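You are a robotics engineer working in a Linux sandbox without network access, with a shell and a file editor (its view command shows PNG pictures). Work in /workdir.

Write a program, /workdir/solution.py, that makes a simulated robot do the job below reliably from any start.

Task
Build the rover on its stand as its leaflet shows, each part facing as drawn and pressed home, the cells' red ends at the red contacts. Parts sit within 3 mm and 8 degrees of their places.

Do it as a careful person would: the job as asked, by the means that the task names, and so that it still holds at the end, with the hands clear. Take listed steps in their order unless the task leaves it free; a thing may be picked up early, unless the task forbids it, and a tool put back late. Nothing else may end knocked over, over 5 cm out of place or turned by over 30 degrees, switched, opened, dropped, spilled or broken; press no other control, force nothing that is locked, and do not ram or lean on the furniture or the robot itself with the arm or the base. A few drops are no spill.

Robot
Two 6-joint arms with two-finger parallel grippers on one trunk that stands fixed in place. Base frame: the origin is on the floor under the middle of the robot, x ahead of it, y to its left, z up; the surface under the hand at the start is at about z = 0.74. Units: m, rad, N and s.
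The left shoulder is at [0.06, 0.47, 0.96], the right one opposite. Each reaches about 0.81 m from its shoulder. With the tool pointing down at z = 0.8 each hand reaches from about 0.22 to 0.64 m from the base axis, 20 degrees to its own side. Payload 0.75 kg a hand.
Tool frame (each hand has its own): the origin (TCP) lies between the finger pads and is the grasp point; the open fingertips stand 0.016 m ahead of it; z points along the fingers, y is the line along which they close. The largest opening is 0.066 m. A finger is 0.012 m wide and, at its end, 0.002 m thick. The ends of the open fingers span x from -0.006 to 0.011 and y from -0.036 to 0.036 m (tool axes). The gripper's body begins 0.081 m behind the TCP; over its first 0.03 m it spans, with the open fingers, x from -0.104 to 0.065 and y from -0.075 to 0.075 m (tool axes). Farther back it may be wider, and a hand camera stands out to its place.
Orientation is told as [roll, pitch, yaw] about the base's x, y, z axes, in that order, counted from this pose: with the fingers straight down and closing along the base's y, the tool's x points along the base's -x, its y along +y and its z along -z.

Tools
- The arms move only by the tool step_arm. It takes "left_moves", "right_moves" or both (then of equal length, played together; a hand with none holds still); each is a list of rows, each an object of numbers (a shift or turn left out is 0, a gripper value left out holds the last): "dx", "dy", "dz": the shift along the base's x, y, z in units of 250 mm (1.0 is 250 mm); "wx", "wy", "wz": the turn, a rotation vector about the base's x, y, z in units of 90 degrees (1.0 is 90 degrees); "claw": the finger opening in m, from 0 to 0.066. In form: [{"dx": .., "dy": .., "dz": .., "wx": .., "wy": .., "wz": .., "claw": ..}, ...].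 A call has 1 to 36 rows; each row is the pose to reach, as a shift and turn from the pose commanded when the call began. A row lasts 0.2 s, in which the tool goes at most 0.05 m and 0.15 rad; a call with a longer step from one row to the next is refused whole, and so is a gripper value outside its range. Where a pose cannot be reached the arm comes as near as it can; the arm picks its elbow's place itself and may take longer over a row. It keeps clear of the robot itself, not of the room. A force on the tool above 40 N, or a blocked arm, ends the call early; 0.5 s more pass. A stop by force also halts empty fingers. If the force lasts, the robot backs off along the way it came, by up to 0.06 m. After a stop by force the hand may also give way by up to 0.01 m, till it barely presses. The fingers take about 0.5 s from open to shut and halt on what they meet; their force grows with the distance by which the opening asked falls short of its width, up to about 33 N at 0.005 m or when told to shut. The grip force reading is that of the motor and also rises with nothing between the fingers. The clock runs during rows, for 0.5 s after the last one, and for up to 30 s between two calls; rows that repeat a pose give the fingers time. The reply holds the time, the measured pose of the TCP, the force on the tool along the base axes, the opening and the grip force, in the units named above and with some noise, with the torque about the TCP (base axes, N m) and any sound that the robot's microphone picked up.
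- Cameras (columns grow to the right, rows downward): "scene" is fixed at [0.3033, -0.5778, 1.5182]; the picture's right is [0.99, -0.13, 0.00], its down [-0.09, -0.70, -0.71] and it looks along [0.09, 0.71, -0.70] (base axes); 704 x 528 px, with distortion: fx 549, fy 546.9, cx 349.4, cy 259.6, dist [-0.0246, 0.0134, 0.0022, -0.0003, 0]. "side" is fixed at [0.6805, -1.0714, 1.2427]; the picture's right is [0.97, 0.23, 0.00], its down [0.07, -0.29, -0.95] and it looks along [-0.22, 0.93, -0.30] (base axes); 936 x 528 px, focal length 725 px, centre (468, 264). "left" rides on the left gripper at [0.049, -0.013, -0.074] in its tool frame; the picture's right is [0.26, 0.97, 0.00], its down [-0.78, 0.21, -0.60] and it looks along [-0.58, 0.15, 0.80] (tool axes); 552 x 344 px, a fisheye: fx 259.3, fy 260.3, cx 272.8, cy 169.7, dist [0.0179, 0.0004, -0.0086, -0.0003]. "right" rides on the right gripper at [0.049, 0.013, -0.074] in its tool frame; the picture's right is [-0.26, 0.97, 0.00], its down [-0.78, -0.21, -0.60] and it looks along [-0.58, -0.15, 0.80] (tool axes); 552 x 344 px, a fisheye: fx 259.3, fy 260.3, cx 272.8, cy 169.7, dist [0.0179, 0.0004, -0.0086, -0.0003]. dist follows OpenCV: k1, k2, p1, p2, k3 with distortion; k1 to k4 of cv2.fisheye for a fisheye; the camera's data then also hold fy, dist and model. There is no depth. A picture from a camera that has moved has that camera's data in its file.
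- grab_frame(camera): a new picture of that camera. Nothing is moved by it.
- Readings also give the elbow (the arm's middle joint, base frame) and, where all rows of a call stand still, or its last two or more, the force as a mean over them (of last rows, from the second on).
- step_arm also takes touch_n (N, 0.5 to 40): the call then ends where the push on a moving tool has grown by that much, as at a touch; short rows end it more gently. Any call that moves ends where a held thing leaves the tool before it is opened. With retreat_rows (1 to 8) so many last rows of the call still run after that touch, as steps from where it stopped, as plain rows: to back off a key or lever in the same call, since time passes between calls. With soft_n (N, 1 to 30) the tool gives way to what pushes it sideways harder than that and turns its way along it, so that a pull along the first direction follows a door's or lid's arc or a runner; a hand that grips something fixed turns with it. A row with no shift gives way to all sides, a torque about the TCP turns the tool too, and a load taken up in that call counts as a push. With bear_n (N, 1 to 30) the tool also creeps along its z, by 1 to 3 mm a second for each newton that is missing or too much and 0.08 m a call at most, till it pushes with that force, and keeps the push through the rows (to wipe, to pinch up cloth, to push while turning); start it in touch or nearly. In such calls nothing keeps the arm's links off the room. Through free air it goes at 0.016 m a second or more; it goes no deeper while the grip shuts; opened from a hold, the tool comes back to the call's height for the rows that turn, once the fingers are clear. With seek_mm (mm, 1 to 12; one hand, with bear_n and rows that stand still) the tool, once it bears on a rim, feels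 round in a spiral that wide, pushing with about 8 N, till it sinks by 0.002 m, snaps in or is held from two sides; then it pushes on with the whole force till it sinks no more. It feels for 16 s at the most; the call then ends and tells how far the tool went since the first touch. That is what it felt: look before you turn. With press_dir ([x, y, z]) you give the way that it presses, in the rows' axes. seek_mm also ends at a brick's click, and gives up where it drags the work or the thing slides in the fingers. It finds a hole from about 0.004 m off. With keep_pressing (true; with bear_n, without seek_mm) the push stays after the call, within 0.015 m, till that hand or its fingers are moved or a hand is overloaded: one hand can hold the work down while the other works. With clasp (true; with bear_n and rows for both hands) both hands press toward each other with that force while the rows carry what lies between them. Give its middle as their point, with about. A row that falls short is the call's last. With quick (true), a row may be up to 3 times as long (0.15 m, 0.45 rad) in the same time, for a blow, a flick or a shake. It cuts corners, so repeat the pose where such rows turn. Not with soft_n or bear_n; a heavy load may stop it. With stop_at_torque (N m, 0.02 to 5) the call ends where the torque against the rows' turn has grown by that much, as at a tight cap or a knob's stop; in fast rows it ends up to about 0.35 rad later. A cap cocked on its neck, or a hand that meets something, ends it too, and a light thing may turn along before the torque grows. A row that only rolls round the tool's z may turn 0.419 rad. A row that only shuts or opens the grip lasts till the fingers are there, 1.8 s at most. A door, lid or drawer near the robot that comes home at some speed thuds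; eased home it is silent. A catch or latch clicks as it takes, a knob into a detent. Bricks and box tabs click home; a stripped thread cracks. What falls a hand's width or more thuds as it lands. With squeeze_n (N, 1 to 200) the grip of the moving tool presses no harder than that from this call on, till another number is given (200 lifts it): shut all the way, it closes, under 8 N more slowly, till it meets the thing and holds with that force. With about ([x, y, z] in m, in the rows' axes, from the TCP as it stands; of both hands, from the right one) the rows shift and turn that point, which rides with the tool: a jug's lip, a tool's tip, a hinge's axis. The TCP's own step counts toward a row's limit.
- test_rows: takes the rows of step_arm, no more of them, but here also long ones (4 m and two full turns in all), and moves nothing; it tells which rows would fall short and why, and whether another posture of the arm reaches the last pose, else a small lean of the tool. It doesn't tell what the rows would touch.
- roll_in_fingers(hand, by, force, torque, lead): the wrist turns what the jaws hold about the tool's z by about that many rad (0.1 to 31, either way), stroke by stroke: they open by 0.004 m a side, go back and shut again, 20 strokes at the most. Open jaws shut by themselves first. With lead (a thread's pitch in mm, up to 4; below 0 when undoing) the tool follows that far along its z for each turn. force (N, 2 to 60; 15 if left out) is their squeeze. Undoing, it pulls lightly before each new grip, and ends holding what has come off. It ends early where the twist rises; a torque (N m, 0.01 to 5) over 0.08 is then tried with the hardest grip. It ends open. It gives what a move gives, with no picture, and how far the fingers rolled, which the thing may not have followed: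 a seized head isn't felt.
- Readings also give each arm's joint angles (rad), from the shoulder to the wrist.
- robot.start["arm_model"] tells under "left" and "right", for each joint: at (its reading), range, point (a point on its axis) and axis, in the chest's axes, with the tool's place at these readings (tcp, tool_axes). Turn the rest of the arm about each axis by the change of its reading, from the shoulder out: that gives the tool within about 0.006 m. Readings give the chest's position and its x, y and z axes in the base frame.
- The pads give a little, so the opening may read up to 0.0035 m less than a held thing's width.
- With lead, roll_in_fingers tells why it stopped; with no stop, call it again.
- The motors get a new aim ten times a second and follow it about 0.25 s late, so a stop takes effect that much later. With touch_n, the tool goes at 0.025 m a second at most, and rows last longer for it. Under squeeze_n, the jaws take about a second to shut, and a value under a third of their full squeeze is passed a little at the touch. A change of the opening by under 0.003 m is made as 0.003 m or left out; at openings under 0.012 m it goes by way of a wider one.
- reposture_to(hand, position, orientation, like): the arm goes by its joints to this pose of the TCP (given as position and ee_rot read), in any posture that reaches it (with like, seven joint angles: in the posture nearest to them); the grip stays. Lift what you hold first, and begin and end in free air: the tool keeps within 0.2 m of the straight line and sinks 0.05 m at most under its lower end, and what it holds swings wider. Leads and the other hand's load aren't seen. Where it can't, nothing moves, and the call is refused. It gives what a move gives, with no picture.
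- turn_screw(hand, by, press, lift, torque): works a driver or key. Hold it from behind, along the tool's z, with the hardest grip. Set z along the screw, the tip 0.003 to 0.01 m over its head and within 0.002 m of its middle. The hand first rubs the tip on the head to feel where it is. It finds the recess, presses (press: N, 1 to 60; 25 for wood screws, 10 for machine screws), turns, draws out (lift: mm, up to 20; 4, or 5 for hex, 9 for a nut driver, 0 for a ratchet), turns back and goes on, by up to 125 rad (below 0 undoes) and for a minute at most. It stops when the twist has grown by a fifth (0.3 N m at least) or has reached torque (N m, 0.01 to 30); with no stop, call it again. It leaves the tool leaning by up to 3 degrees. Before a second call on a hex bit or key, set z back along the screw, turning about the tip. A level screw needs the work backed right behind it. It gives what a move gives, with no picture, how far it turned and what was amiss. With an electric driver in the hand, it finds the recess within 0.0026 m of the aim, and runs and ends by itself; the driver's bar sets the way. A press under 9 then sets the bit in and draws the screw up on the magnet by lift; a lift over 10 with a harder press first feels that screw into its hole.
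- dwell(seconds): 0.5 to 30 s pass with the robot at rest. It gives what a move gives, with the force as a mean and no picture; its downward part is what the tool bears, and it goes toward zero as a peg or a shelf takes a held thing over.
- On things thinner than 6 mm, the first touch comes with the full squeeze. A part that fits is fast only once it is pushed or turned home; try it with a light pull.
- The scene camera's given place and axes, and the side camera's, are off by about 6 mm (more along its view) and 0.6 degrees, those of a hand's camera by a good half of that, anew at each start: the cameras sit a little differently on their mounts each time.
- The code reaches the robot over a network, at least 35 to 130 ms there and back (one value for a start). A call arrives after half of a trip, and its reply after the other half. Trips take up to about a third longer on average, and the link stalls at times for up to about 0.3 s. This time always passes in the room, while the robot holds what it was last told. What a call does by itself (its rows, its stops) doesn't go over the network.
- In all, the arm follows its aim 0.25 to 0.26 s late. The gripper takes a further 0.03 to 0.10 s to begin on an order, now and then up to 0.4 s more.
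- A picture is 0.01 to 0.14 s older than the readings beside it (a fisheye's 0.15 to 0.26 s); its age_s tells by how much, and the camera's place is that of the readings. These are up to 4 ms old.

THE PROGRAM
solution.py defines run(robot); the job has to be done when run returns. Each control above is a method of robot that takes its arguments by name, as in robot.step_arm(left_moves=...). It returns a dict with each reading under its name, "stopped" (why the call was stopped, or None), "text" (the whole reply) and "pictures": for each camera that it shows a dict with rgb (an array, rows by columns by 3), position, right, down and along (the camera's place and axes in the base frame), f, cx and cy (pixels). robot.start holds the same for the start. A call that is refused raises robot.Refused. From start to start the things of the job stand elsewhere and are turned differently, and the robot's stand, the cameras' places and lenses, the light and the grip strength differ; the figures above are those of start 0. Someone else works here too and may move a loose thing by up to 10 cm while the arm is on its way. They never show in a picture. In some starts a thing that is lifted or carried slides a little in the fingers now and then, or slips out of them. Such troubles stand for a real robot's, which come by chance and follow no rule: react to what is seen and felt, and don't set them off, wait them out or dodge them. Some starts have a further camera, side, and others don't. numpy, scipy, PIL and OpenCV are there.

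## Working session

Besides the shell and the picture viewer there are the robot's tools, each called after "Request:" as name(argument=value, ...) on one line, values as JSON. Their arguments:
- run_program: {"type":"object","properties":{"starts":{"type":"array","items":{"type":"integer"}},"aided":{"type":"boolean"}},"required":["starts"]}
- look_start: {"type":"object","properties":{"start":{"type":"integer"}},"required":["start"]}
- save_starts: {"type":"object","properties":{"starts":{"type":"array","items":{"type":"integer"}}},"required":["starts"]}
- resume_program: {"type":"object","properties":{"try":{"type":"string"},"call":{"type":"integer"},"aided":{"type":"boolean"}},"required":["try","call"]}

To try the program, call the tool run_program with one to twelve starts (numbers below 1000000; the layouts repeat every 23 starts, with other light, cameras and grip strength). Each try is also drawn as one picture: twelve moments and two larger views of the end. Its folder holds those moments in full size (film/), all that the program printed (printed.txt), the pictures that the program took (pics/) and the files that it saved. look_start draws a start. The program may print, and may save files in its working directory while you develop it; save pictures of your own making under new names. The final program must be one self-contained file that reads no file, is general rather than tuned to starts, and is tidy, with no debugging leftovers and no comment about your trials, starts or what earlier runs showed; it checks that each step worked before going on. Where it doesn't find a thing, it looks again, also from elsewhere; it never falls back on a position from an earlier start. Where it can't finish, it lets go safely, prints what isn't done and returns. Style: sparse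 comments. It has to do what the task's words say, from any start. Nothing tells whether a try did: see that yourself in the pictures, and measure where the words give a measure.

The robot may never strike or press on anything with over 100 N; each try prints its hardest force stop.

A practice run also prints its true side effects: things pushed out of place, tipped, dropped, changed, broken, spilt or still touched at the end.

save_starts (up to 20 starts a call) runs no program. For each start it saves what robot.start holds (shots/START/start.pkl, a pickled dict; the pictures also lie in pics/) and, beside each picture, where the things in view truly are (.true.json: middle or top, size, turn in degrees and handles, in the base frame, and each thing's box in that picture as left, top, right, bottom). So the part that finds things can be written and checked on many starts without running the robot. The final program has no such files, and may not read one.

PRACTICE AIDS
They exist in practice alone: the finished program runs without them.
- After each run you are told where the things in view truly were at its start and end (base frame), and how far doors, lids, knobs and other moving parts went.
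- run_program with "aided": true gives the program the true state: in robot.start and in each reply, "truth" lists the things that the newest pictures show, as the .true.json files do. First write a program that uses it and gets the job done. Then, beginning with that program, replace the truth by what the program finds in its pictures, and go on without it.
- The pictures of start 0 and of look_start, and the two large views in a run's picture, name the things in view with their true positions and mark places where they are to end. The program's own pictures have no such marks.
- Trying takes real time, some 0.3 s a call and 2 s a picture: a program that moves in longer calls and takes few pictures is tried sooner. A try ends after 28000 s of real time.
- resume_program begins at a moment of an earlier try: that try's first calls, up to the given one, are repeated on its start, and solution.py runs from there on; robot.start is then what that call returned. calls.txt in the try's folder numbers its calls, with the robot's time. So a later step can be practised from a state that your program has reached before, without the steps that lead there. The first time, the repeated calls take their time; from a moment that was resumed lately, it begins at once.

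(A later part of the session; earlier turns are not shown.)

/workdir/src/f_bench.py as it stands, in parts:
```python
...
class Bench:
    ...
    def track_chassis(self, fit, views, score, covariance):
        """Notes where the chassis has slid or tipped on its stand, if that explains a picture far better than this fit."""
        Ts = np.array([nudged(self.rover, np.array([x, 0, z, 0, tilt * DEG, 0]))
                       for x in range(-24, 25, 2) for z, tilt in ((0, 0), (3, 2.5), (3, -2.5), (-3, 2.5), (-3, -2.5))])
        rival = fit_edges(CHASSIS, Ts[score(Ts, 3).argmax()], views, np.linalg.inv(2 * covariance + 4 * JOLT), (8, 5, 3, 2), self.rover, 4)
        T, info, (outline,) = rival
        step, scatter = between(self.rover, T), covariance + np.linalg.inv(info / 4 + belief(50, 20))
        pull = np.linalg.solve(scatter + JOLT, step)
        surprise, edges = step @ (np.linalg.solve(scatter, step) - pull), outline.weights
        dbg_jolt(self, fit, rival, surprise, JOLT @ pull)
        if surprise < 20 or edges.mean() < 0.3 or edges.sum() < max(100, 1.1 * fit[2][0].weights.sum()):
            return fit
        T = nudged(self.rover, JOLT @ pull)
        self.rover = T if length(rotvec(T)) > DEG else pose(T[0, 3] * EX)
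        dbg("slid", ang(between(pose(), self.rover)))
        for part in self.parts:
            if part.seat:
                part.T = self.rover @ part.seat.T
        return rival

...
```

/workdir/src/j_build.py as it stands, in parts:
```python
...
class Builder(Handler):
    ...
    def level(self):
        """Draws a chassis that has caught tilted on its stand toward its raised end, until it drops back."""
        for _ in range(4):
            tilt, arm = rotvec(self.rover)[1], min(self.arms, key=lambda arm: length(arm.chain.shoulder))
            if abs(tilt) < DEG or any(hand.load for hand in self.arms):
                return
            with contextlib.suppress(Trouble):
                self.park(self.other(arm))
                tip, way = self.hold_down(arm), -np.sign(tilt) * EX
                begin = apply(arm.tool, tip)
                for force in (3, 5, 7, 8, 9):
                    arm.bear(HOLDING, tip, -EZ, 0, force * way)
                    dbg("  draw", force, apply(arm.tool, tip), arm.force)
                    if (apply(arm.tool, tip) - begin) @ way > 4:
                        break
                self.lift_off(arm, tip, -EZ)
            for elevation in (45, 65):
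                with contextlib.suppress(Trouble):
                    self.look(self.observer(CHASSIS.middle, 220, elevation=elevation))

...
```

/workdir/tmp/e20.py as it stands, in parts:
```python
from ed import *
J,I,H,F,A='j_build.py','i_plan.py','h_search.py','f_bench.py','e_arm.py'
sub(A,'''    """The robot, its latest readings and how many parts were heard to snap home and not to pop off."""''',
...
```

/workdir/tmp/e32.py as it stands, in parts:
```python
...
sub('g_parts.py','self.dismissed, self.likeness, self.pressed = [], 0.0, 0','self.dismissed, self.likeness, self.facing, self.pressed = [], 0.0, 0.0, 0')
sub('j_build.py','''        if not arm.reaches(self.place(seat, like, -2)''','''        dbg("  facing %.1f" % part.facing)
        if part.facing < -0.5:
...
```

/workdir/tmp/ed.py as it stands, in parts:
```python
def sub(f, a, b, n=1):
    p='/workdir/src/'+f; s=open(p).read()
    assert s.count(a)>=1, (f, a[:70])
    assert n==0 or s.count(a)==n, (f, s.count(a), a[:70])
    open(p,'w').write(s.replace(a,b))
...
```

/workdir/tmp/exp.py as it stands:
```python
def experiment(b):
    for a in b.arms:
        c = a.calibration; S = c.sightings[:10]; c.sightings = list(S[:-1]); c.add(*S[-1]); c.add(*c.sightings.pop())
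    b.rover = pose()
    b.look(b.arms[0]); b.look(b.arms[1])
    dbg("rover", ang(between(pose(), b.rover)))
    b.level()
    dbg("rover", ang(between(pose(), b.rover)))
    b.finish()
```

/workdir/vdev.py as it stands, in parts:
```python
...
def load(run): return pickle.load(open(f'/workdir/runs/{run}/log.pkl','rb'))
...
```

```bash
cd /workdir; cat tmp/sg.py; ls tmp/sg* tmp/*.txt | head -30
```

```text
# sg.py RUN last : replays all sightings in order with a fresh calibration
import sys; sys.path.insert(0,'/workdir')
import V
from V import *
for run in sys.argv[2:]:
    L,b=bench_from(run,9); rows=[]; steps=[]
    for a,d in zip(b.arms,L.D['arms']):
        a.calibration=Calibration(a.chain)
        for s in d['sightings'][:4]: a.calibration.add(*s)
    def jolt(b,fit,rival,surprise,step):
        A,B=fit[2][0].weights,rival[2][0].weights
        rows.append((i,A.sum(),B.sum(),B.mean() if len(B) else 0,surprise,*ang(step)))
        if surprise>float(os.environ.get('S',12)) and B.sum()>80: print('  p%d %s n %.0f %.0f w %.2f surprise %.0f'%(i,e['cam'],*rows[-1][1:5]),ang(step).round(1),flush=True)
    V.dbg_jolt=jolt
    V.dbg_sight=lambda arm,b,T,o,doubt: steps.append(ang(between(b.rover,T))) if o.weights.sum()>60 and o.weights.mean()>.25 and i>20 else 0
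    t0=time.time(); b.rover=pose()
    for i in range(9,min(int(sys.argv[1]),len(L.pics))):
        e=L.pics[i]; k={'left':0,'right':1}.get(e['cam'])
        if k is None: continue
        e['tool']=[a.calibration.predict(q)[0] for a,q in zip(b.arms,e['q'])]; old=e['rover']; e['rover']=b.rover
        e['parts']=[(n,b.rover@inv(old)@T if s else T,h,g,s) for n,T,h,g,s in e['parts']]
        b.sight_chassis(b.arms[k],L.pic(i),e['q'][k])
    print(run,len(steps),np.sqrt((np.array(steps)**2).mean(0)),'%.0f s'%(time.time()-t0),flush=True); np.save(f'/workdir/tmp/jolt_{run}.npy',np.array(rows))
tmp/blk.txt
tmp/d22.txt
tmp/d3.txt
tmp/d_014_start20.txt
tmp/d_014_start4.txt
tmp/d_014_start6.txt
tmp/d_016_start22.txt
tmp/d_016_start3.txt
tmp/d_016_start7.txt
tmp/d_016_start9.txt
tmp/d_018_start12.txt
tmp/d_018_start13.txt
tmp/d_018_start9.txt
tmp/d_019_start15.txt
tmp/d_019_start32.txt
tmp/d_025_start78.txt
tmp/d_025_start81.txt
tmp/d_026_start104.txt
tmp/d_026_start108.txt
tmp/d_027_start101.txt
tmp/d_027_start95.txt
tmp/d_028_start124.txt
tmp/dryall.txt
tmp/ev0.txt
tmp/ev1.txt
tmp/ev2.txt
tmp/h1.txt
tmp/h2.txt
tmp/o1.txt
tmp/o2.txt
```

```bash
cd /workdir; python - <<'E'
import numpy as np,glob
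np.set_printoptions(precision=1,suppress=True,linewidth=200)
for f in sorted(glob.glob('tmp/jolt_*.npy')):
    R=np.load(f); ok=(R[:,2]>100)&(R[:,3]>.3); print(f,len(R),ok.sum(),np.sort(R[ok,4])[::-1][:6])
    for r in R[ok&(R[:,4]>20)][:8]: print('    ',r)
E
```

```text
tmp/jolt_019_start25.npy 298 179 [373.9  51.7  41.4  41.2  22.1  21.1]
     [184.   79.4 132.    0.4 373.9   3.   -0.1   3.8   0.4  -5.2  -0.2]
     [189.   97.5 200.3   0.5  51.7  -9.3   0.1  -0.5  -0.1   1.5   0. ]
     [268.  133.5 104.3   0.4  41.4  -7.6  -0.    0.3   0.    0.1  -0. ]
     [291.  268.8 352.2   0.5  41.2  -2.9  -0.   -0.   -0.   -0.2  -0.1]
     [299.  363.7 367.1   0.5  22.1  -2.   -0.    0.   -0.   -0.   -0. ]
     [303.  175.4 272.7   0.6  21.1  -2.6   0.2  -0.4  -0.    0.2   0.1]
tmp/jolt_019_start32.npy 303 134 [92.  79.  47.  12.3 10.2  8.3]
     [211.  127.5 195.9   0.5  47.   -0.   -0.1   2.6   0.1   2.8  -0.2]
     [257.  163.  126.1   0.4  79.    6.   -0.   -0.1   0.   -0.3   0.2]
     [264.  113.5 147.3   0.6  92.   -1.    0.2  -3.   -0.1  -2.4  -0.1]
tmp/jolt_025_start78.npy 275 104 [36.8 30.7 12.5 11.4  9.9  9.9]
     [143.  155.8 181.9   0.4  30.7  -0.5  -0.4   2.6   0.5  -2.   -0.3]
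     [156.  164.  181.2   0.4  36.8   1.9  -0.   -0.2  -0.1   1.8  -0.1]
tmp/jolt_026_start104.npy 221 117 [234.   11.9   3.9   3.7   3.5   3.4]
     [233.  225.  145.1   0.3 234.    9.6   0.1   0.6  -0.2  -0.7   0.5]
tmp/jolt_027_start93.npy 256 125 [8.  5.4 5.3 5.  3.7 3.7]
tmp/jolt_029_start138.npy 181 110 [7.2 5.6 4.5 4.5 4.1 4. ]
tmp/jolt_029_start140.npy 232 142 [3.9 3.6 3.6 3.3 2.7 2.5]
tmp/jolt_029_start143.npy 186 117 [825.9  33.5   5.3   4.    3.1   3. ]
     [ 49.  270.3 113.2   0.3 825.9  -7.    0.    2.3   0.5  -4.4   0.2]
     [190.  277.4 163.8   0.3  33.5   5.4  -0.   -0.8   0.1  -0.3   0.3]
tmp/jolt_029_start146.npy 201 99 [93.3  3.2  3.1  2.9  2.4  2.1]
     [174.  148.2 111.6   0.4  93.3   6.9   0.3  -1.6  -0.4   1.3   0.8]
tmp/jolt_029_start148.npy 215 126 [507.7 189.1 102.6  11.7   7.7   6.1]
     [ 37.  219.7 477.8   0.4 507.7  -0.7   0.1   4.4   0.    3.3  -0.1]
     [202.  121.2 114.8   0.3 102.6  -1.8   0.3  -0.2  -0.1  -4.2   0.1]
     [204.   83.7 171.9   0.3 189.1  -1.3  -0.1  -3.    0.2  -2.9  -0.1]
tmp/jolt_029_start152.npy 214 106 [75.6 26.9  5.6  4.4  3.7  3.6]
     [ 60.  239.4 114.    0.4  75.6  -1.5   0.2  -2.5   0.1  -2.1  -0.7]
     [106.  132.  118.    0.4  26.9  -0.2   0.    1.   -0.2   1.4  -0.3]
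tmp/jolt_029_start157.npy 249 133 [527.2  99.6  17.    5.2   4.2   4.2]
     [259.  280.1 148.3   0.3 527.2  15.2   0.3   1.   -0.2   0.5  -0.3]
     [261.  258.9 174.3   0.3  99.6   3.4   0.7   3.7  -0.7   1.4  -0.7]
```

```bash
cd /workdir/tmp; python - <<'E'
from ed import *
sub('f_bench.py','max(100, 1.1 * fit[2][0].weights.sum())','max(100, 0.97 * fit[2][0].weights.sum())')
E
cd ..; OMP_NUM_THREADS=1 python mkresume.py 029_start148 122 tmp/exp.py; grep -n "p18[0-9] " runs/019_start25/dbg.txt | head -20;  grep -n "p21[0-2] " runs/019_start32/dbg.txt | head
```

```text
283937
242:1144 c734 p180 watch range sensor 0.60 gap 43.8 [-0.2  0.   0.2 -0.4 -0.2  0.1] 
243:1144 c734 p180 peck range sensor 0
244:1150 c736 p181 touch right [ 74.    0.  101.5] [ 0.1  0.8 -0.6] cost 3.2 gap 0.0
245:1160 c745 p181 hold
246:1168 c753 p181   feel [0.3 0.4 1.6] push 4.7 [-0.7  0.4  5.8]
247:1169 c754 p181   press [ 0.2 -0.4 -0.4] push 13.4 [ 0.1  0.7 14.5] 0
248:1169 c755 p181   ~ None heard: snap
249:1171 c755 p181   press [ 0.2 -0.5 -1.5] push 16.6 [-0.4  0.  17.7] 1
250:1175 c758 p181   lift right 5.3 gap 0.0
251:1176 c759 p181   lift right 10.1 gap 6.2
252:1182 c763 p182 slid -1.2
253:1182 c765 p184 after range sensor True 1 0.92 [ 0.5 -0.2  0.2] 5.1 w [5.9] rss 595
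254:1187 c767 p184   ~ stopped in row 3 (right hand): the force on the tool passed its limit at 56 N (the readings are from after the stop); the commanded pose is now the measured one stopped in row 3 (right hand): the force on the tool passed its limit at 56 N (the readings are from after the stop); the commanded pose is now the measured one
255:1188 c768 p184   ~ stopped in row 4 (right hand): the force on the tool passed its limit at 55 N (the readings are from after the stop); the commanded pose is now the measured one heard: pop | stopped in row 4 (right hand): the force on the tool passed its limit at 55 N (the readings are from after the stop); the commanded pose is now the measured one
256:1195 c772 p186 examine mast [0.8 0.7 0.7] [np.float64(0.6717453537962554)] (np.float64(0.9501803184704036), np.float64(0.081186381997144))
257:1195 c772 p186 lies mast 298.4 85.9 0
258:1195 c772 p186 pick mast right cost 7.3 (0, 0) 34.0 [-1.   0.   0.3] [-2.  0. 93.] sunk -0.5 
259:1214 c783 p187 closed mast [0.2 0.2] gap 33.0 of 34.0 33.1
260:1215 c785 p188 grip mast 0.51 gap 33.0 [-1.   1.3 -0.5  0.5  0.8  0.8] 
261:1215 c785 p188 next mast right [('finish', inf), ('hand_over', 8.2)]
294:1568 c955 p210 grip mast -0.20 gap 0.0 [-3.2  0.9  3.9 -2.1 -6.7 -0.4] 
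295:1568 c955 p210 !! the mast has slipped out
296:1572 c957 p211 slid 1.4
```

Request:
resume_program(try="029_start148", call=122)

```text
start 148: the program ran to its end; ended at 241 s after 25 calls; force stops 0; side effects: none; picture: runs/033_start148/film.png
truly, at the start (base frame, m): rover wheel middle [0.555, 0.289, 0.771], turned 0.0 degrees; rover wheel middle [0.555, 0.243, 0.771], turned 0.0 degrees; rover wheel middle [0.555, 0.197, 0.771], turned 0.0 degrees; rover wheel middle [0.555, 0.151, 0.771], turned 0.0 degrees; rover cell middle [0.347, 0.14, 0.753], turned -90.0 degrees; rover cell middle [0.387, 0.14, 0.753], turned -90.0 degrees; rover computer middle [0.299, 0.243, 0.748], turned -178.0 degrees; rover heat sink middle [0.281, 0.07, 0.748], turned 160.0 degrees; motor board middle [0.313, 0.012, 0.752], turned 93.0 degrees; rover fuse middle [0.366, -0.158, 0.743], turned -120.0 degrees; rover lamp middle [0.51, -0.254, 0.752], turned -108.0 degrees; rover lamp middle [0.616, -0.097, 0.752], turned -162.0 degrees; laser scanner middle [0.636, -0.227, 0.758], turned 161.0 degrees; camera mast middle [0.677, -0.42, 0.749], turned -126.0 degrees; range sensor middle [0.366, -0.364, 0.747], turned -98.0 degrees; rover bumper middle [0.329, -0.183, 0.75], turned -172.0 degrees
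truly, at the end (base frame, m): rover wheel middle [0.555, 0.289, 0.771], turned 0.0 degrees; rover wheel middle [0.555, 0.243, 0.771], turned 0.0 degrees; rover wheel middle [0.555, 0.197, 0.771], turned 0.0 degrees; rover wheel middle [0.555, 0.151, 0.771], turned 0.0 degrees; rover cell middle [0.453, -0.02, 0.805], turned -90.0 degrees; rover cell middle [0.486, -0.02, 0.806], turned -90.0 degrees; rover computer middle [0.299, 0.243, 0.748], turned -178.0 degrees; rover heat sink middle [0.281, 0.07, 0.748], turned 160.0 degrees; motor board middle [0.313, 0.012, 0.752], turned 93.0 degrees; rover fuse middle [0.366, -0.158, 0.743], turned -120.0 degrees; rover lamp middle [0.51, -0.254, 0.752], turned -108.0 degrees; rover lamp middle [0.616, -0.097, 0.752], turned -162.0 degrees; laser scanner middle [0.636, -0.227, 0.758], turned 161.0 degrees; camera mast middle [0.677, -0.42, 0.749], turned -126.0 degrees; range sensor middle [0.366, -0.364, 0.747], turned -98.0 degrees; rover bumper middle [0.329, -0.183, 0.75], turned -172.0 degrees
t 241 cpu 3 pics 5 calls 25 seated 2 [] rss 163
```

```bash
cd /workdir; r=$(ls -d runs/033*); cat $r/dbg.txt; cat $r/sight.txt
```

```text
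 203 c1 p0   jolt? 88 n 499 498 [-2.  -0.1  2.9  0.1  3.4  0. ]
 203 c1 p0 slid [-2.  -0.1  2.9  0.1  3.4  0. ]
 203 c2 p1 rover [-2.  -0.1  2.9  0.1  3.4  0. ]
 212 c5 p2 touch right [52.3  6.5 54.4] [ 0.3  0.3 -0.9] cost 1.6 gap 0.0
 222 c13 p2   draw 3 [53.4  6.2 54.4] [ 1.3 -1.7 10.4]
 223 c14 p2   draw 5 [53.3  6.  54.5] [ 5.4 -0.8 12. ]
 224 c15 p2   draw 7 [53.1  6.  54.5] [ 5.4 -1.4 10.7]
 226 c16 p2   draw 8 [52.8  5.9 54.3] [ 6.5  0.1 10.1]
 227 c17 p2   draw 9 [49.9  6.5 53.1] [ 8.4  0.9 10.2]
 230 c19 p2   lift right 0 8.0 [ 0.3  0.4 -1.7]
 235 c22 p3   jolt? 77 n 329 341 [-0.4  0.  -1.7 -0.1 -3.   0.1]
 235 c22 p3 slid [-2.4 -0.  -0.   0.   0.   0. ]
 237 c24 p4 rover [-2.4 -0.  -0.   0.   0.   0. ]
 203 p0 left doubt 3.0 jolted 0 step [-0.2 -1.2  0.9 -0.1  0.2 -0. ] n 498 w 0.48
 203 p1 right doubt 1.3 jolted 0 step [ 0.  -0.2  0.4 -0.2 -0.2  0. ] n 295 w 0.41
 212 p2 right doubt 2.2 jolted 0 step [ 0.2  1.1  1.5  0.1  0.1 -0.1] n 397 w 0.56
 235 p3 right doubt 3.1 jolted 0 step [ 0.1 -0.3  0.5 -0.2  0.3  0.3] n 341 w 0.40
 237 p4 right doubt 2.2 jolted 0 step [ 1.9 -0.2 -0.2 -0.  -0.2  0. ] n 389 w 0.46
```

```bash
cd /workdir/tmp; python - <<'E'
from ed import *
sub('j_build.py','for force in (3, 5, 7, 8, 9):','for force in (5, 7, 9, 10, 11):')
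E
cd ..; cat src/a_geom.py src/a_zcolours.py src/b_kin.py; cat build.py
```

```text
import contextlib
import copy
import functools
import itertools

import cv2
import numpy as np
from scipy.spatial import ConvexHull
from scipy.spatial.transform import Rotation

# Lengths are in millimetres; a pose is a 4 x 4 matrix.
EX, EY, EZ = np.eye(3)
DEG = np.pi / 180
RANDOM = np.random.default_rng(0)


# ---------------------------------------------------------------- poses

def length(v):
    return np.sqrt(np.einsum("...i,...i->...", v, v))


def unit(v):
    v = np.asarray(v, float)
    return v / np.maximum(length(v), 1e-12)[..., None]


def rot(vector):
    return cv2.Rodrigues(np.asarray(vector, float))[0]


def rotvec(R):
    return Rotation.from_matrix(R[:3, :3]).as_rotvec()


def pose(p=(0, 0, 0), R=None):
    T = np.eye(4)
    T[:3, 3] = p
    if R is not None:
        T[:3, :3] = R
    return T


def inv(T):
    return pose(-T[:3, :3].T @ T[:3, 3], T[:3, :3].T)


def apply(T, points):
    return np.asarray(points, float) @ T[:3, :3].T + T[:3, 3]


def shifted(T, by):
    return pose(T[:3, 3] + by, T[:3, :3])


def nudged(T, step):
    """T shifted by step[:3] and turned about its own origin by step[3:]."""
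    return pose(T[:3, 3] + step[:3], rot(step[3:]) @ T[:3, :3])


def between(A, B):
    """The step that nudges A to B."""
    return np.r_[B[:3, 3] - A[:3, 3], rotvec(B[:3, :3] @ A[:3, :3].T)]


def lever(reach):
    """Turns a nudge about one point into the same nudge about a point that far from it."""
    return np.block([[np.eye(3), np.cross(np.eye(3), reach).T], [np.zeros((3, 3)), np.eye(3)]])


def apart(A, B):
    step = between(A, B)
    return np.linalg.norm(step[:3]), np.linalg.norm(step[3:])


def swing(a, b):
    """The smallest rotation that takes direction a to b."""
    a, b = unit(a), unit(b)
    axis = np.cross(a, b)
    if np.linalg.norm(axis) < 1e-9:
        axis = np.cross(a, EX if abs(a[0]) < 0.9 else EY)
    return rot(unit(axis) * np.arccos(np.clip(a @ b, -1, 1)))


# ---------------------------------------------------------------- solids

def rectangle(hx, hy, corner=0.0):
    if not corner:
        return np.array([(hx, hy), (-hx, hy), (-hx, -hy), (hx, -hy)], float)
    a = np.linspace(0, np.pi / 2, 5)
    arc = np.c_[hx - corner + corner * np.cos(a), hy - corner + corner * np.sin(a)]
    return np.vstack([arc * s for s in ((1, 1), (-1, 1), (-1, -1), (1, -1))])


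def circle(r):
    n = 12 if r < 3.2 else 20 if r < 12 else 32
    a = np.arange(n) * 2 * np.pi / n
    return np.c_[np.cos(a), np.sin(a)] * r * (1 + (np.pi / n) ** 2 / 3)


def loft(rings, at, axis):
    points = np.vstack([np.c_[ring + at, np.full(len(ring), h)] for ring, h in rings])
    return points[:, {"z": [0, 1, 2], "y": [0, 2, 1], "x": [2, 0, 1]}[axis]]


def box(colour, at, half, span, wall=0.0, corner=0.0, axis="z"):
    """A block, or with a wall a socket; at and half are across the axis."""
    outer = loft([(rectangle(*half, corner), h) for h in span], at, axis)
    hole = loft([(rectangle(half[0] - wall, half[1] - wall), h) for h in span], at, axis) if wall else None
    return colour, outer, hole, corner, axis


def rod(colour, at, profile, bore=0.0, axis="z"):
    """A turned piece; profile lists (radius, height)."""
    outer = loft([(circle(r), h) for r, h in profile], at, axis)
    hole = loft([(circle(bore), h) for _, h in (profile[0], profile[-1])], at, axis) if bore else None
    return colour, outer, hole, max(r for r, _ in profile), axis


def hull(points):
    """Planes of the convex hull, and its edges as (vertex, vertex, plane, plane)."""
    h = ConvexHull(points)
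    planes, face = np.unique(np.round(h.equations, 4) + 0.0, axis=0, return_inverse=True)
    face = face.ravel()
    edges = [(*np.delete(h.simplices[i], k), face[i], face[j])
             for i in range(len(face)) for k, j in enumerate(h.neighbors[i])
             if i < j and planes[face[i], :3] @ planes[face[j], :3] < 0.9999]
    return planes, np.array(edges)


class Shape:
    """Convex solids, some with a hole through them, and points along their edges."""

    def __init__(self, solids, spacing=1.0):
        self.solids, self.colours, rows, vertices = [], [], [], []
        for colour, outer, hole, _, _ in solids:
            planes, bore = None, None
            for points in (outer, hole):
                if points is None:
                    continue
                found, edges = hull(points)
                base = sum(map(len, vertices))
                vertices.append(points)
                for i, j, a, b in edges:
                    n = max(1, int(np.linalg.norm(points[i] - points[j]) / spacing))
                    rows += [(base + i, base + j, (k + 0.5) / n, *found[a, :3], *found[b, :3], len(self.solids))
                             for k in range(n)]
                if points is outer:
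                    planes = found
                else:
                    bore = found[np.abs(found[:, :3] @ unit(hole[len(hole) // 2] - hole[0])) < 0.5]
            self.solids.append((planes, bore, outer))
            self.colours.append(COLOUR_NAMES.index(colour))
        self.colours = np.array(self.colours)
        self.centres = np.array([(v.min(0) + v.max(0)) / 2 for _, _, v in self.solids])
        self.halves = np.array([np.ptp(v, axis=0) / 2 for _, _, v in self.solids])
        self.radii = np.array([np.linalg.norm(v - c, axis=1).max() for (_, _, v), c in zip(self.solids, self.centres)])
        self.corners = np.array([solid[3] for solid in solids], np.float32)
        self.across = np.array([[a != solid[4] for a in "xyz"] for solid in solids], np.float32)
        self.vertices = np.vstack(vertices)
        rows = np.array(rows)
        self.ends, self.share = rows[:, :2].astype(int), rows[:, 2:3]
        a, b = self.vertices[self.ends[:, 0]], self.vertices[self.ends[:, 1]]
        self.points, self.tangents = a + (b - a) * self.share, unit(b - a)
        self.normals = rows[:, 3:9].reshape(-1, 2, 3)
        self.owner = rows[:, 9].astype(int)
        self.sharp = (self.normals[:, 0] * self.normals[:, 1]).sum(1) < 0.7
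        self.spacing = spacing
        self.lot = (np.arange(len(rows)) * 0.618034) % 1
        self.middle = (self.vertices.min(0) + self.vertices.max(0)) / 2
        self.half = np.ptp(self.vertices, axis=0) / 2
        self.radius = np.linalg.norm(self.vertices - self.middle, axis=1).max()

    def distance(self, points, most):
        """Distance of each point to the solids, taken as filled, rounded blocks; told up to a limit."""
        least = np.full(len(points), np.inf, np.float32)
        points = np.ascontiguousarray(points.T, np.float32)
        near = length(np.clip(self.centres, points.min(1), points.max(1)) - self.centres) < self.radii + most
        for centre, half, corner, across in zip(self.centres[near], self.halves[near], self.corners[near], self.across[near]):
            q = np.abs(points - centre[:, None].astype(np.float32)) - (half - corner * across)[:, None].astype(np.float32)
            q = np.maximum(q, 0) ** 2
            least = np.minimum(least, np.maximum(np.sqrt(across @ q) - corner, 0) ** 2 + (1 - across) @ q)
        return np.sqrt(least)

    def cast(self, origin, rays):
        """Depth, solid and normal of the first hit of each ray."""
        depth, which, normal = np.full(len(rays), np.inf), np.full(len(rays), -1), np.zeros((len(rays), 3))
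        to = self.centres - origin
        along = to @ rays.T
        near = along > np.sqrt(np.maximum((to * to).sum(1) - self.radii ** 2, 0))[:, None] - 1e-6
        near[(to * to).sum(1) < self.radii ** 2] = True
        for k in np.flatnonzero(near.any(1)):
            index = np.flatnonzero(near[k])
            planes, bore, _ = self.solids[k]
            t0, n0, t1, _ = self.chord(planes, origin, rays[index])
            if bore is not None:
                h0, _, h1, n1 = self.chord(bore, origin, rays[index])
                within = (h0 < t0) & (t0 < h1)
                t0 = np.where(within, h1, t0)
                n0[within] = -n1[within]
            hit = (t0 < t1) & (t0 > 0) & (t0 < depth[index])
            index = index[hit]
            depth[index], which[index], normal[index] = t0[hit], k, n0[hit]
        return depth, which, normal

    @staticmethod
    def chord(planes, origin, rays):
        slope = rays @ planes[:, :3].T
        slope[np.abs(slope) < 1e-9] = 1e-9
        t = -(planes[:, :3] @ origin + planes[:, 3]) / slope
        entry, leave = np.where(slope < 0, t, -np.inf), np.where(slope > 0, t, np.inf)
        i, j, row = entry.argmax(1), leave.argmin(1), np.arange(len(rays))
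        return entry[row, i], planes[i, :3], leave[row, j], planes[j, :3]


def cast(bodies, origin, rays):
    """Depth, colour, normal and body of the first hit among (shape, pose) pairs."""
    n = len(rays)
    depth, colour, normal, body = np.full(n, np.inf), np.full(n, -1), np.zeros((n, 3)), np.full(n, -1)
    for k, (shape, T) in enumerate(bodies):
        R = T[:3, :3]
        to = apply(T, shape.middle) - origin
        reach = to @ to - shape.radius ** 2
        index = np.flatnonzero(rays @ to > np.sqrt(reach)) if reach > 0 else np.arange(n)
        if not len(index):
            continue
        d, which, nrm = shape.cast((origin - T[:3, 3]) @ R, rays[index] @ R)
        hit = d < depth[index]
        index = index[hit]
        depth[index], colour[index], normal[index], body[index] = d[hit], shape.colours[which[hit]], nrm[hit] @ R.T, k
    return depth, colour, normal, body


def clearance(bodies, centres, radii, most=30.0):
    """Least room between (shape, pose) pairs and each set of spheres, told up to a limit."""
    least = np.full(len(centres), float(most))
    for group in (radii > 12, radii <= 12):
        sets = np.flatnonzero(least > -10)
        if not group.any() or not len(sets):
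            continue
        points, reach = centres[sets][:, group].reshape(-1, 3), np.tile(radii[group], len(sets))
        room, low, high = np.full(len(points), float(most)), points.T.copy().min(1), points.T.copy().max(1)
        for shape, T in bodies:
            middle, half = apply(T, shape.middle), np.abs(T[:3, :3]) @ shape.half
            if length(np.maximum(np.abs(np.clip(middle, low, high) - middle) - half, 0)) > most + radii[group].max():
                continue
            local = (points - T[:3, 3]) @ T[:3, :3]
            index = np.flatnonzero(length(np.maximum(np.abs(local - shape.middle) - shape.half, 0)) <= room.clip(0) + reach)
            if len(index):
                room[index] = np.minimum(room[index], shape.distance(local[index], most + reach[index].max()) - reach[index])
        least[sets] = np.minimum(least[sets], room.reshape(len(sets), -1).min(1))
    return least


def sphere_gap(centres, radii, others, sizes):
    """Least room between each set of spheres and one other set."""
    room = np.empty(len(centres))
    for k in range(0, len(centres), 100):
        a = centres[k:k + 100]
        squares = (a * a).sum(2)[..., None] - 2 * a @ others.T + (others * others).sum(1)
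        room[k:k + 100] = ((np.sqrt(np.abs(squares)) - sizes).min(2) - radii).min(1)
    return room


# ---------------------------------------------------------------- colours

# Against the mat: log brightness and its spread; two hue coordinates, their spread outward and sideways.
COLOURS = dict(
    blue=(-0.04, 0.28, -0.30, -0.54, 0.18, 0.05), black=(-1.10, 0.42, 0.06, 0.10, 0.15, 0.07),
    white=(0.30, 0.32, 0.03, 0.10, 0.06, 0.035), red=(-0.25, 0.38, 0.91, 0.53, 0.30, 0.06),
    yellow=(-0.33, 0.32, 0.22, 0.85, 0.20, 0.05), green=(-0.55, 0.30, -0.63, 0.08, 0.24, 0.06),
    lime=(-0.04, 0.27, -0.53, 0.24, 0.16, 0.05), orange=(-0.06, 0.30, 0.48, 0.70, 0.26, 0.05),
    copper=(-0.50, 0.40, 0.54, 0.63, 0.19, 0.06), pink=(0.18, 0.27, 0.57, 0.14, 0.17, 0.04),
    teal=(0.02, 0.27, -0.57, -0.23, 0.19, 0.04), silver=(0.15, 0.42, 0.03, 0.08, 0.09, 0.06),
    grey=(0.06, 0.32, 0.0, 0.01, 0.04, 0.03), mat=(0.0, 0.22, 0.0, 0.01, 0.04, 0.03),
    wood=(0.31, 0.20, 0.14, 0.29, 0.11, 0.04), blind=(-1.30, 0.37, 0.10, 0.21, 0.10, 0.05),
    paper=(0.30, 0.32, 0.03, 0.10, 0.06, 0.035), slate=(0.12, 0.22, -0.10, -0.07, 0.04, 0.03))
COLOUR_NAMES = list(COLOURS)
TONE_MEANS = np.array([(light, a, b) for light, _, a, b, _, _ in COLOURS.values()])
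TONE_SCALES = np.array([rot(EX * np.arctan2(b, a)) / (spread, outward, sideways)
                        for _, spread, a, b, outward, sideways in COLOURS.values()])


# ---------------------------------------------------------------- kinematics

UPPER_ARM, FOREARM, HAND_LENGTH = np.array([59.6, 0, 300.0]), 300.0, 199.7
JOINT_RANGE = np.array([(-3.05, 3.05), (-1.81, 1.22), (0.04, 3.1), (-3.05, 3.05), (-1.83, 2.2), (-3.05, 3.05)])
TOOL_DOWN = np.diag([-1.0, 1, -1])
PAD = np.array([1.8, 0, 11.0])


def within_range(q):
    return ((q > JOINT_RANGE[:, 0]) & (q < JOINT_RANGE[:, 1])).all()


def about(axis, angle):
    """Rotation matrices about a coordinate axis, for any array of angles."""
    i, j = (axis + 1) % 3, (axis + 2) % 3
    R = np.zeros(np.shape(angle) + (3, 3))
    R[..., axis, axis] = 1
    R[..., i, i] = R[..., j, j] = np.cos(angle)
    R[..., j, i] = np.sin(angle)
    R[..., i, j] = -R[..., j, i]
    return R


def poses(p, R):
    T = np.zeros(np.broadcast_shapes(np.shape(p)[:-1], np.shape(R)[:-2]) + (4, 4))
    T[..., :3, :3], T[..., :3, 3], T[..., 3, 3] = R, p, 1
    return T


class Chain:
    """One arm's six joints; side is -1 for the left arm and 1 for the right one."""

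    def __init__(self, side, shoulder, heading=0.0):
        self.side, self.shoulder, self.heading = side, np.array(shoulder, float), heading

    def links(self, q):
        """Frames of the upper arm, forearm, wrist and tool; elbow and wrist points."""
        q = np.moveaxis(np.asarray(q, float), -1, 0)
        upper = about(2, self.side * q[0] + self.heading) @ about(1, q[1])
        fore = upper @ about(1, q[2])
        wrist = fore @ about(2, self.side * q[3]) @ about(1, q[4])
        elbow = self.shoulder + upper @ UPPER_ARM
        return upper, fore, wrist, wrist @ about(2, self.side * q[5]), elbow, elbow + fore[..., 2] * FOREARM

    def forward(self, q):
        *_, R, _, wrist = self.links(q)
        return poses(wrist + R[..., 2] * HAND_LENGTH, R)

    def solve(self, T):
        """Joint angles with the elbow up, and the distance from shoulder to wrist."""
        R = T[..., :3, :3]
        w = T[..., :3, 3] - R[..., 2] * HAND_LENGTH - self.shoulder
        reach, upper = np.linalg.norm(w, axis=-1), np.linalg.norm(UPPER_ARM)
        crank = np.arctan2(UPPER_ARM[0], UPPER_ARM[2])
        bend = np.arccos(np.clip((reach ** 2 - upper ** 2 - FOREARM ** 2) / (2 * upper * FOREARM), -1, 1))
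        waist = np.arctan2(w[..., 1], w[..., 0])
        lift = (np.arctan2(np.hypot(w[..., 0], w[..., 1]), w[..., 2]) - crank
                - np.arctan2(FOREARM * np.sin(bend), upper + FOREARM * np.cos(bend)))
        M = np.swapaxes(about(2, waist) @ about(1, lift + bend + crank), -1, -2) @ R
        q = [self.side * (waist - self.heading), lift, bend + crank, self.side * np.arctan2(M[..., 1, 2], M[..., 0, 2]),
             np.arccos(np.clip(M[..., 2, 2], -1, 1)), self.side * np.arctan2(M[..., 2, 1], -M[..., 2, 0])]
        return np.stack(q, -1), reach

    def jacobian(self, q):
        """How the tool is nudged by each joint."""
        upper, fore, wrist, R, elbow, centre = self.links(q)
        axes = np.array([self.side * EZ, upper[:, 1], upper[:, 1], self.side * fore[:, 2], wrist[:, 1], self.side * R[:, 2]])
        levers = centre + R[:, 2] * HAND_LENGTH - np.array([self.shoulder, self.shoulder, elbow, centre, centre, centre])
        return np.c_[np.cross(axes, levers), axes].T


def nominal_mount(side):
    along, right = unit([-0.5768, -0.1527 * side, 0.8025]), unit([-0.256 * side, 0.9667, 0])
    down = unit(np.cross(along, right))
    return pose([48.7, 12.9 * side, -73.7], np.c_[np.cross(down, along), down, along])


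import sys,glob
def source(): return ''.join(open(f).read() for f in sorted(glob.glob('/workdir/src/*.py')))
if __name__=='__main__':
    s=source()
    for f in sys.argv[1:]: s+='\n\n'+open(f).read()
    open('/workdir/solution.py','w').write(s); compile(s,'solution.py','exec'); print(len(s.split('\n')),'lines')
```

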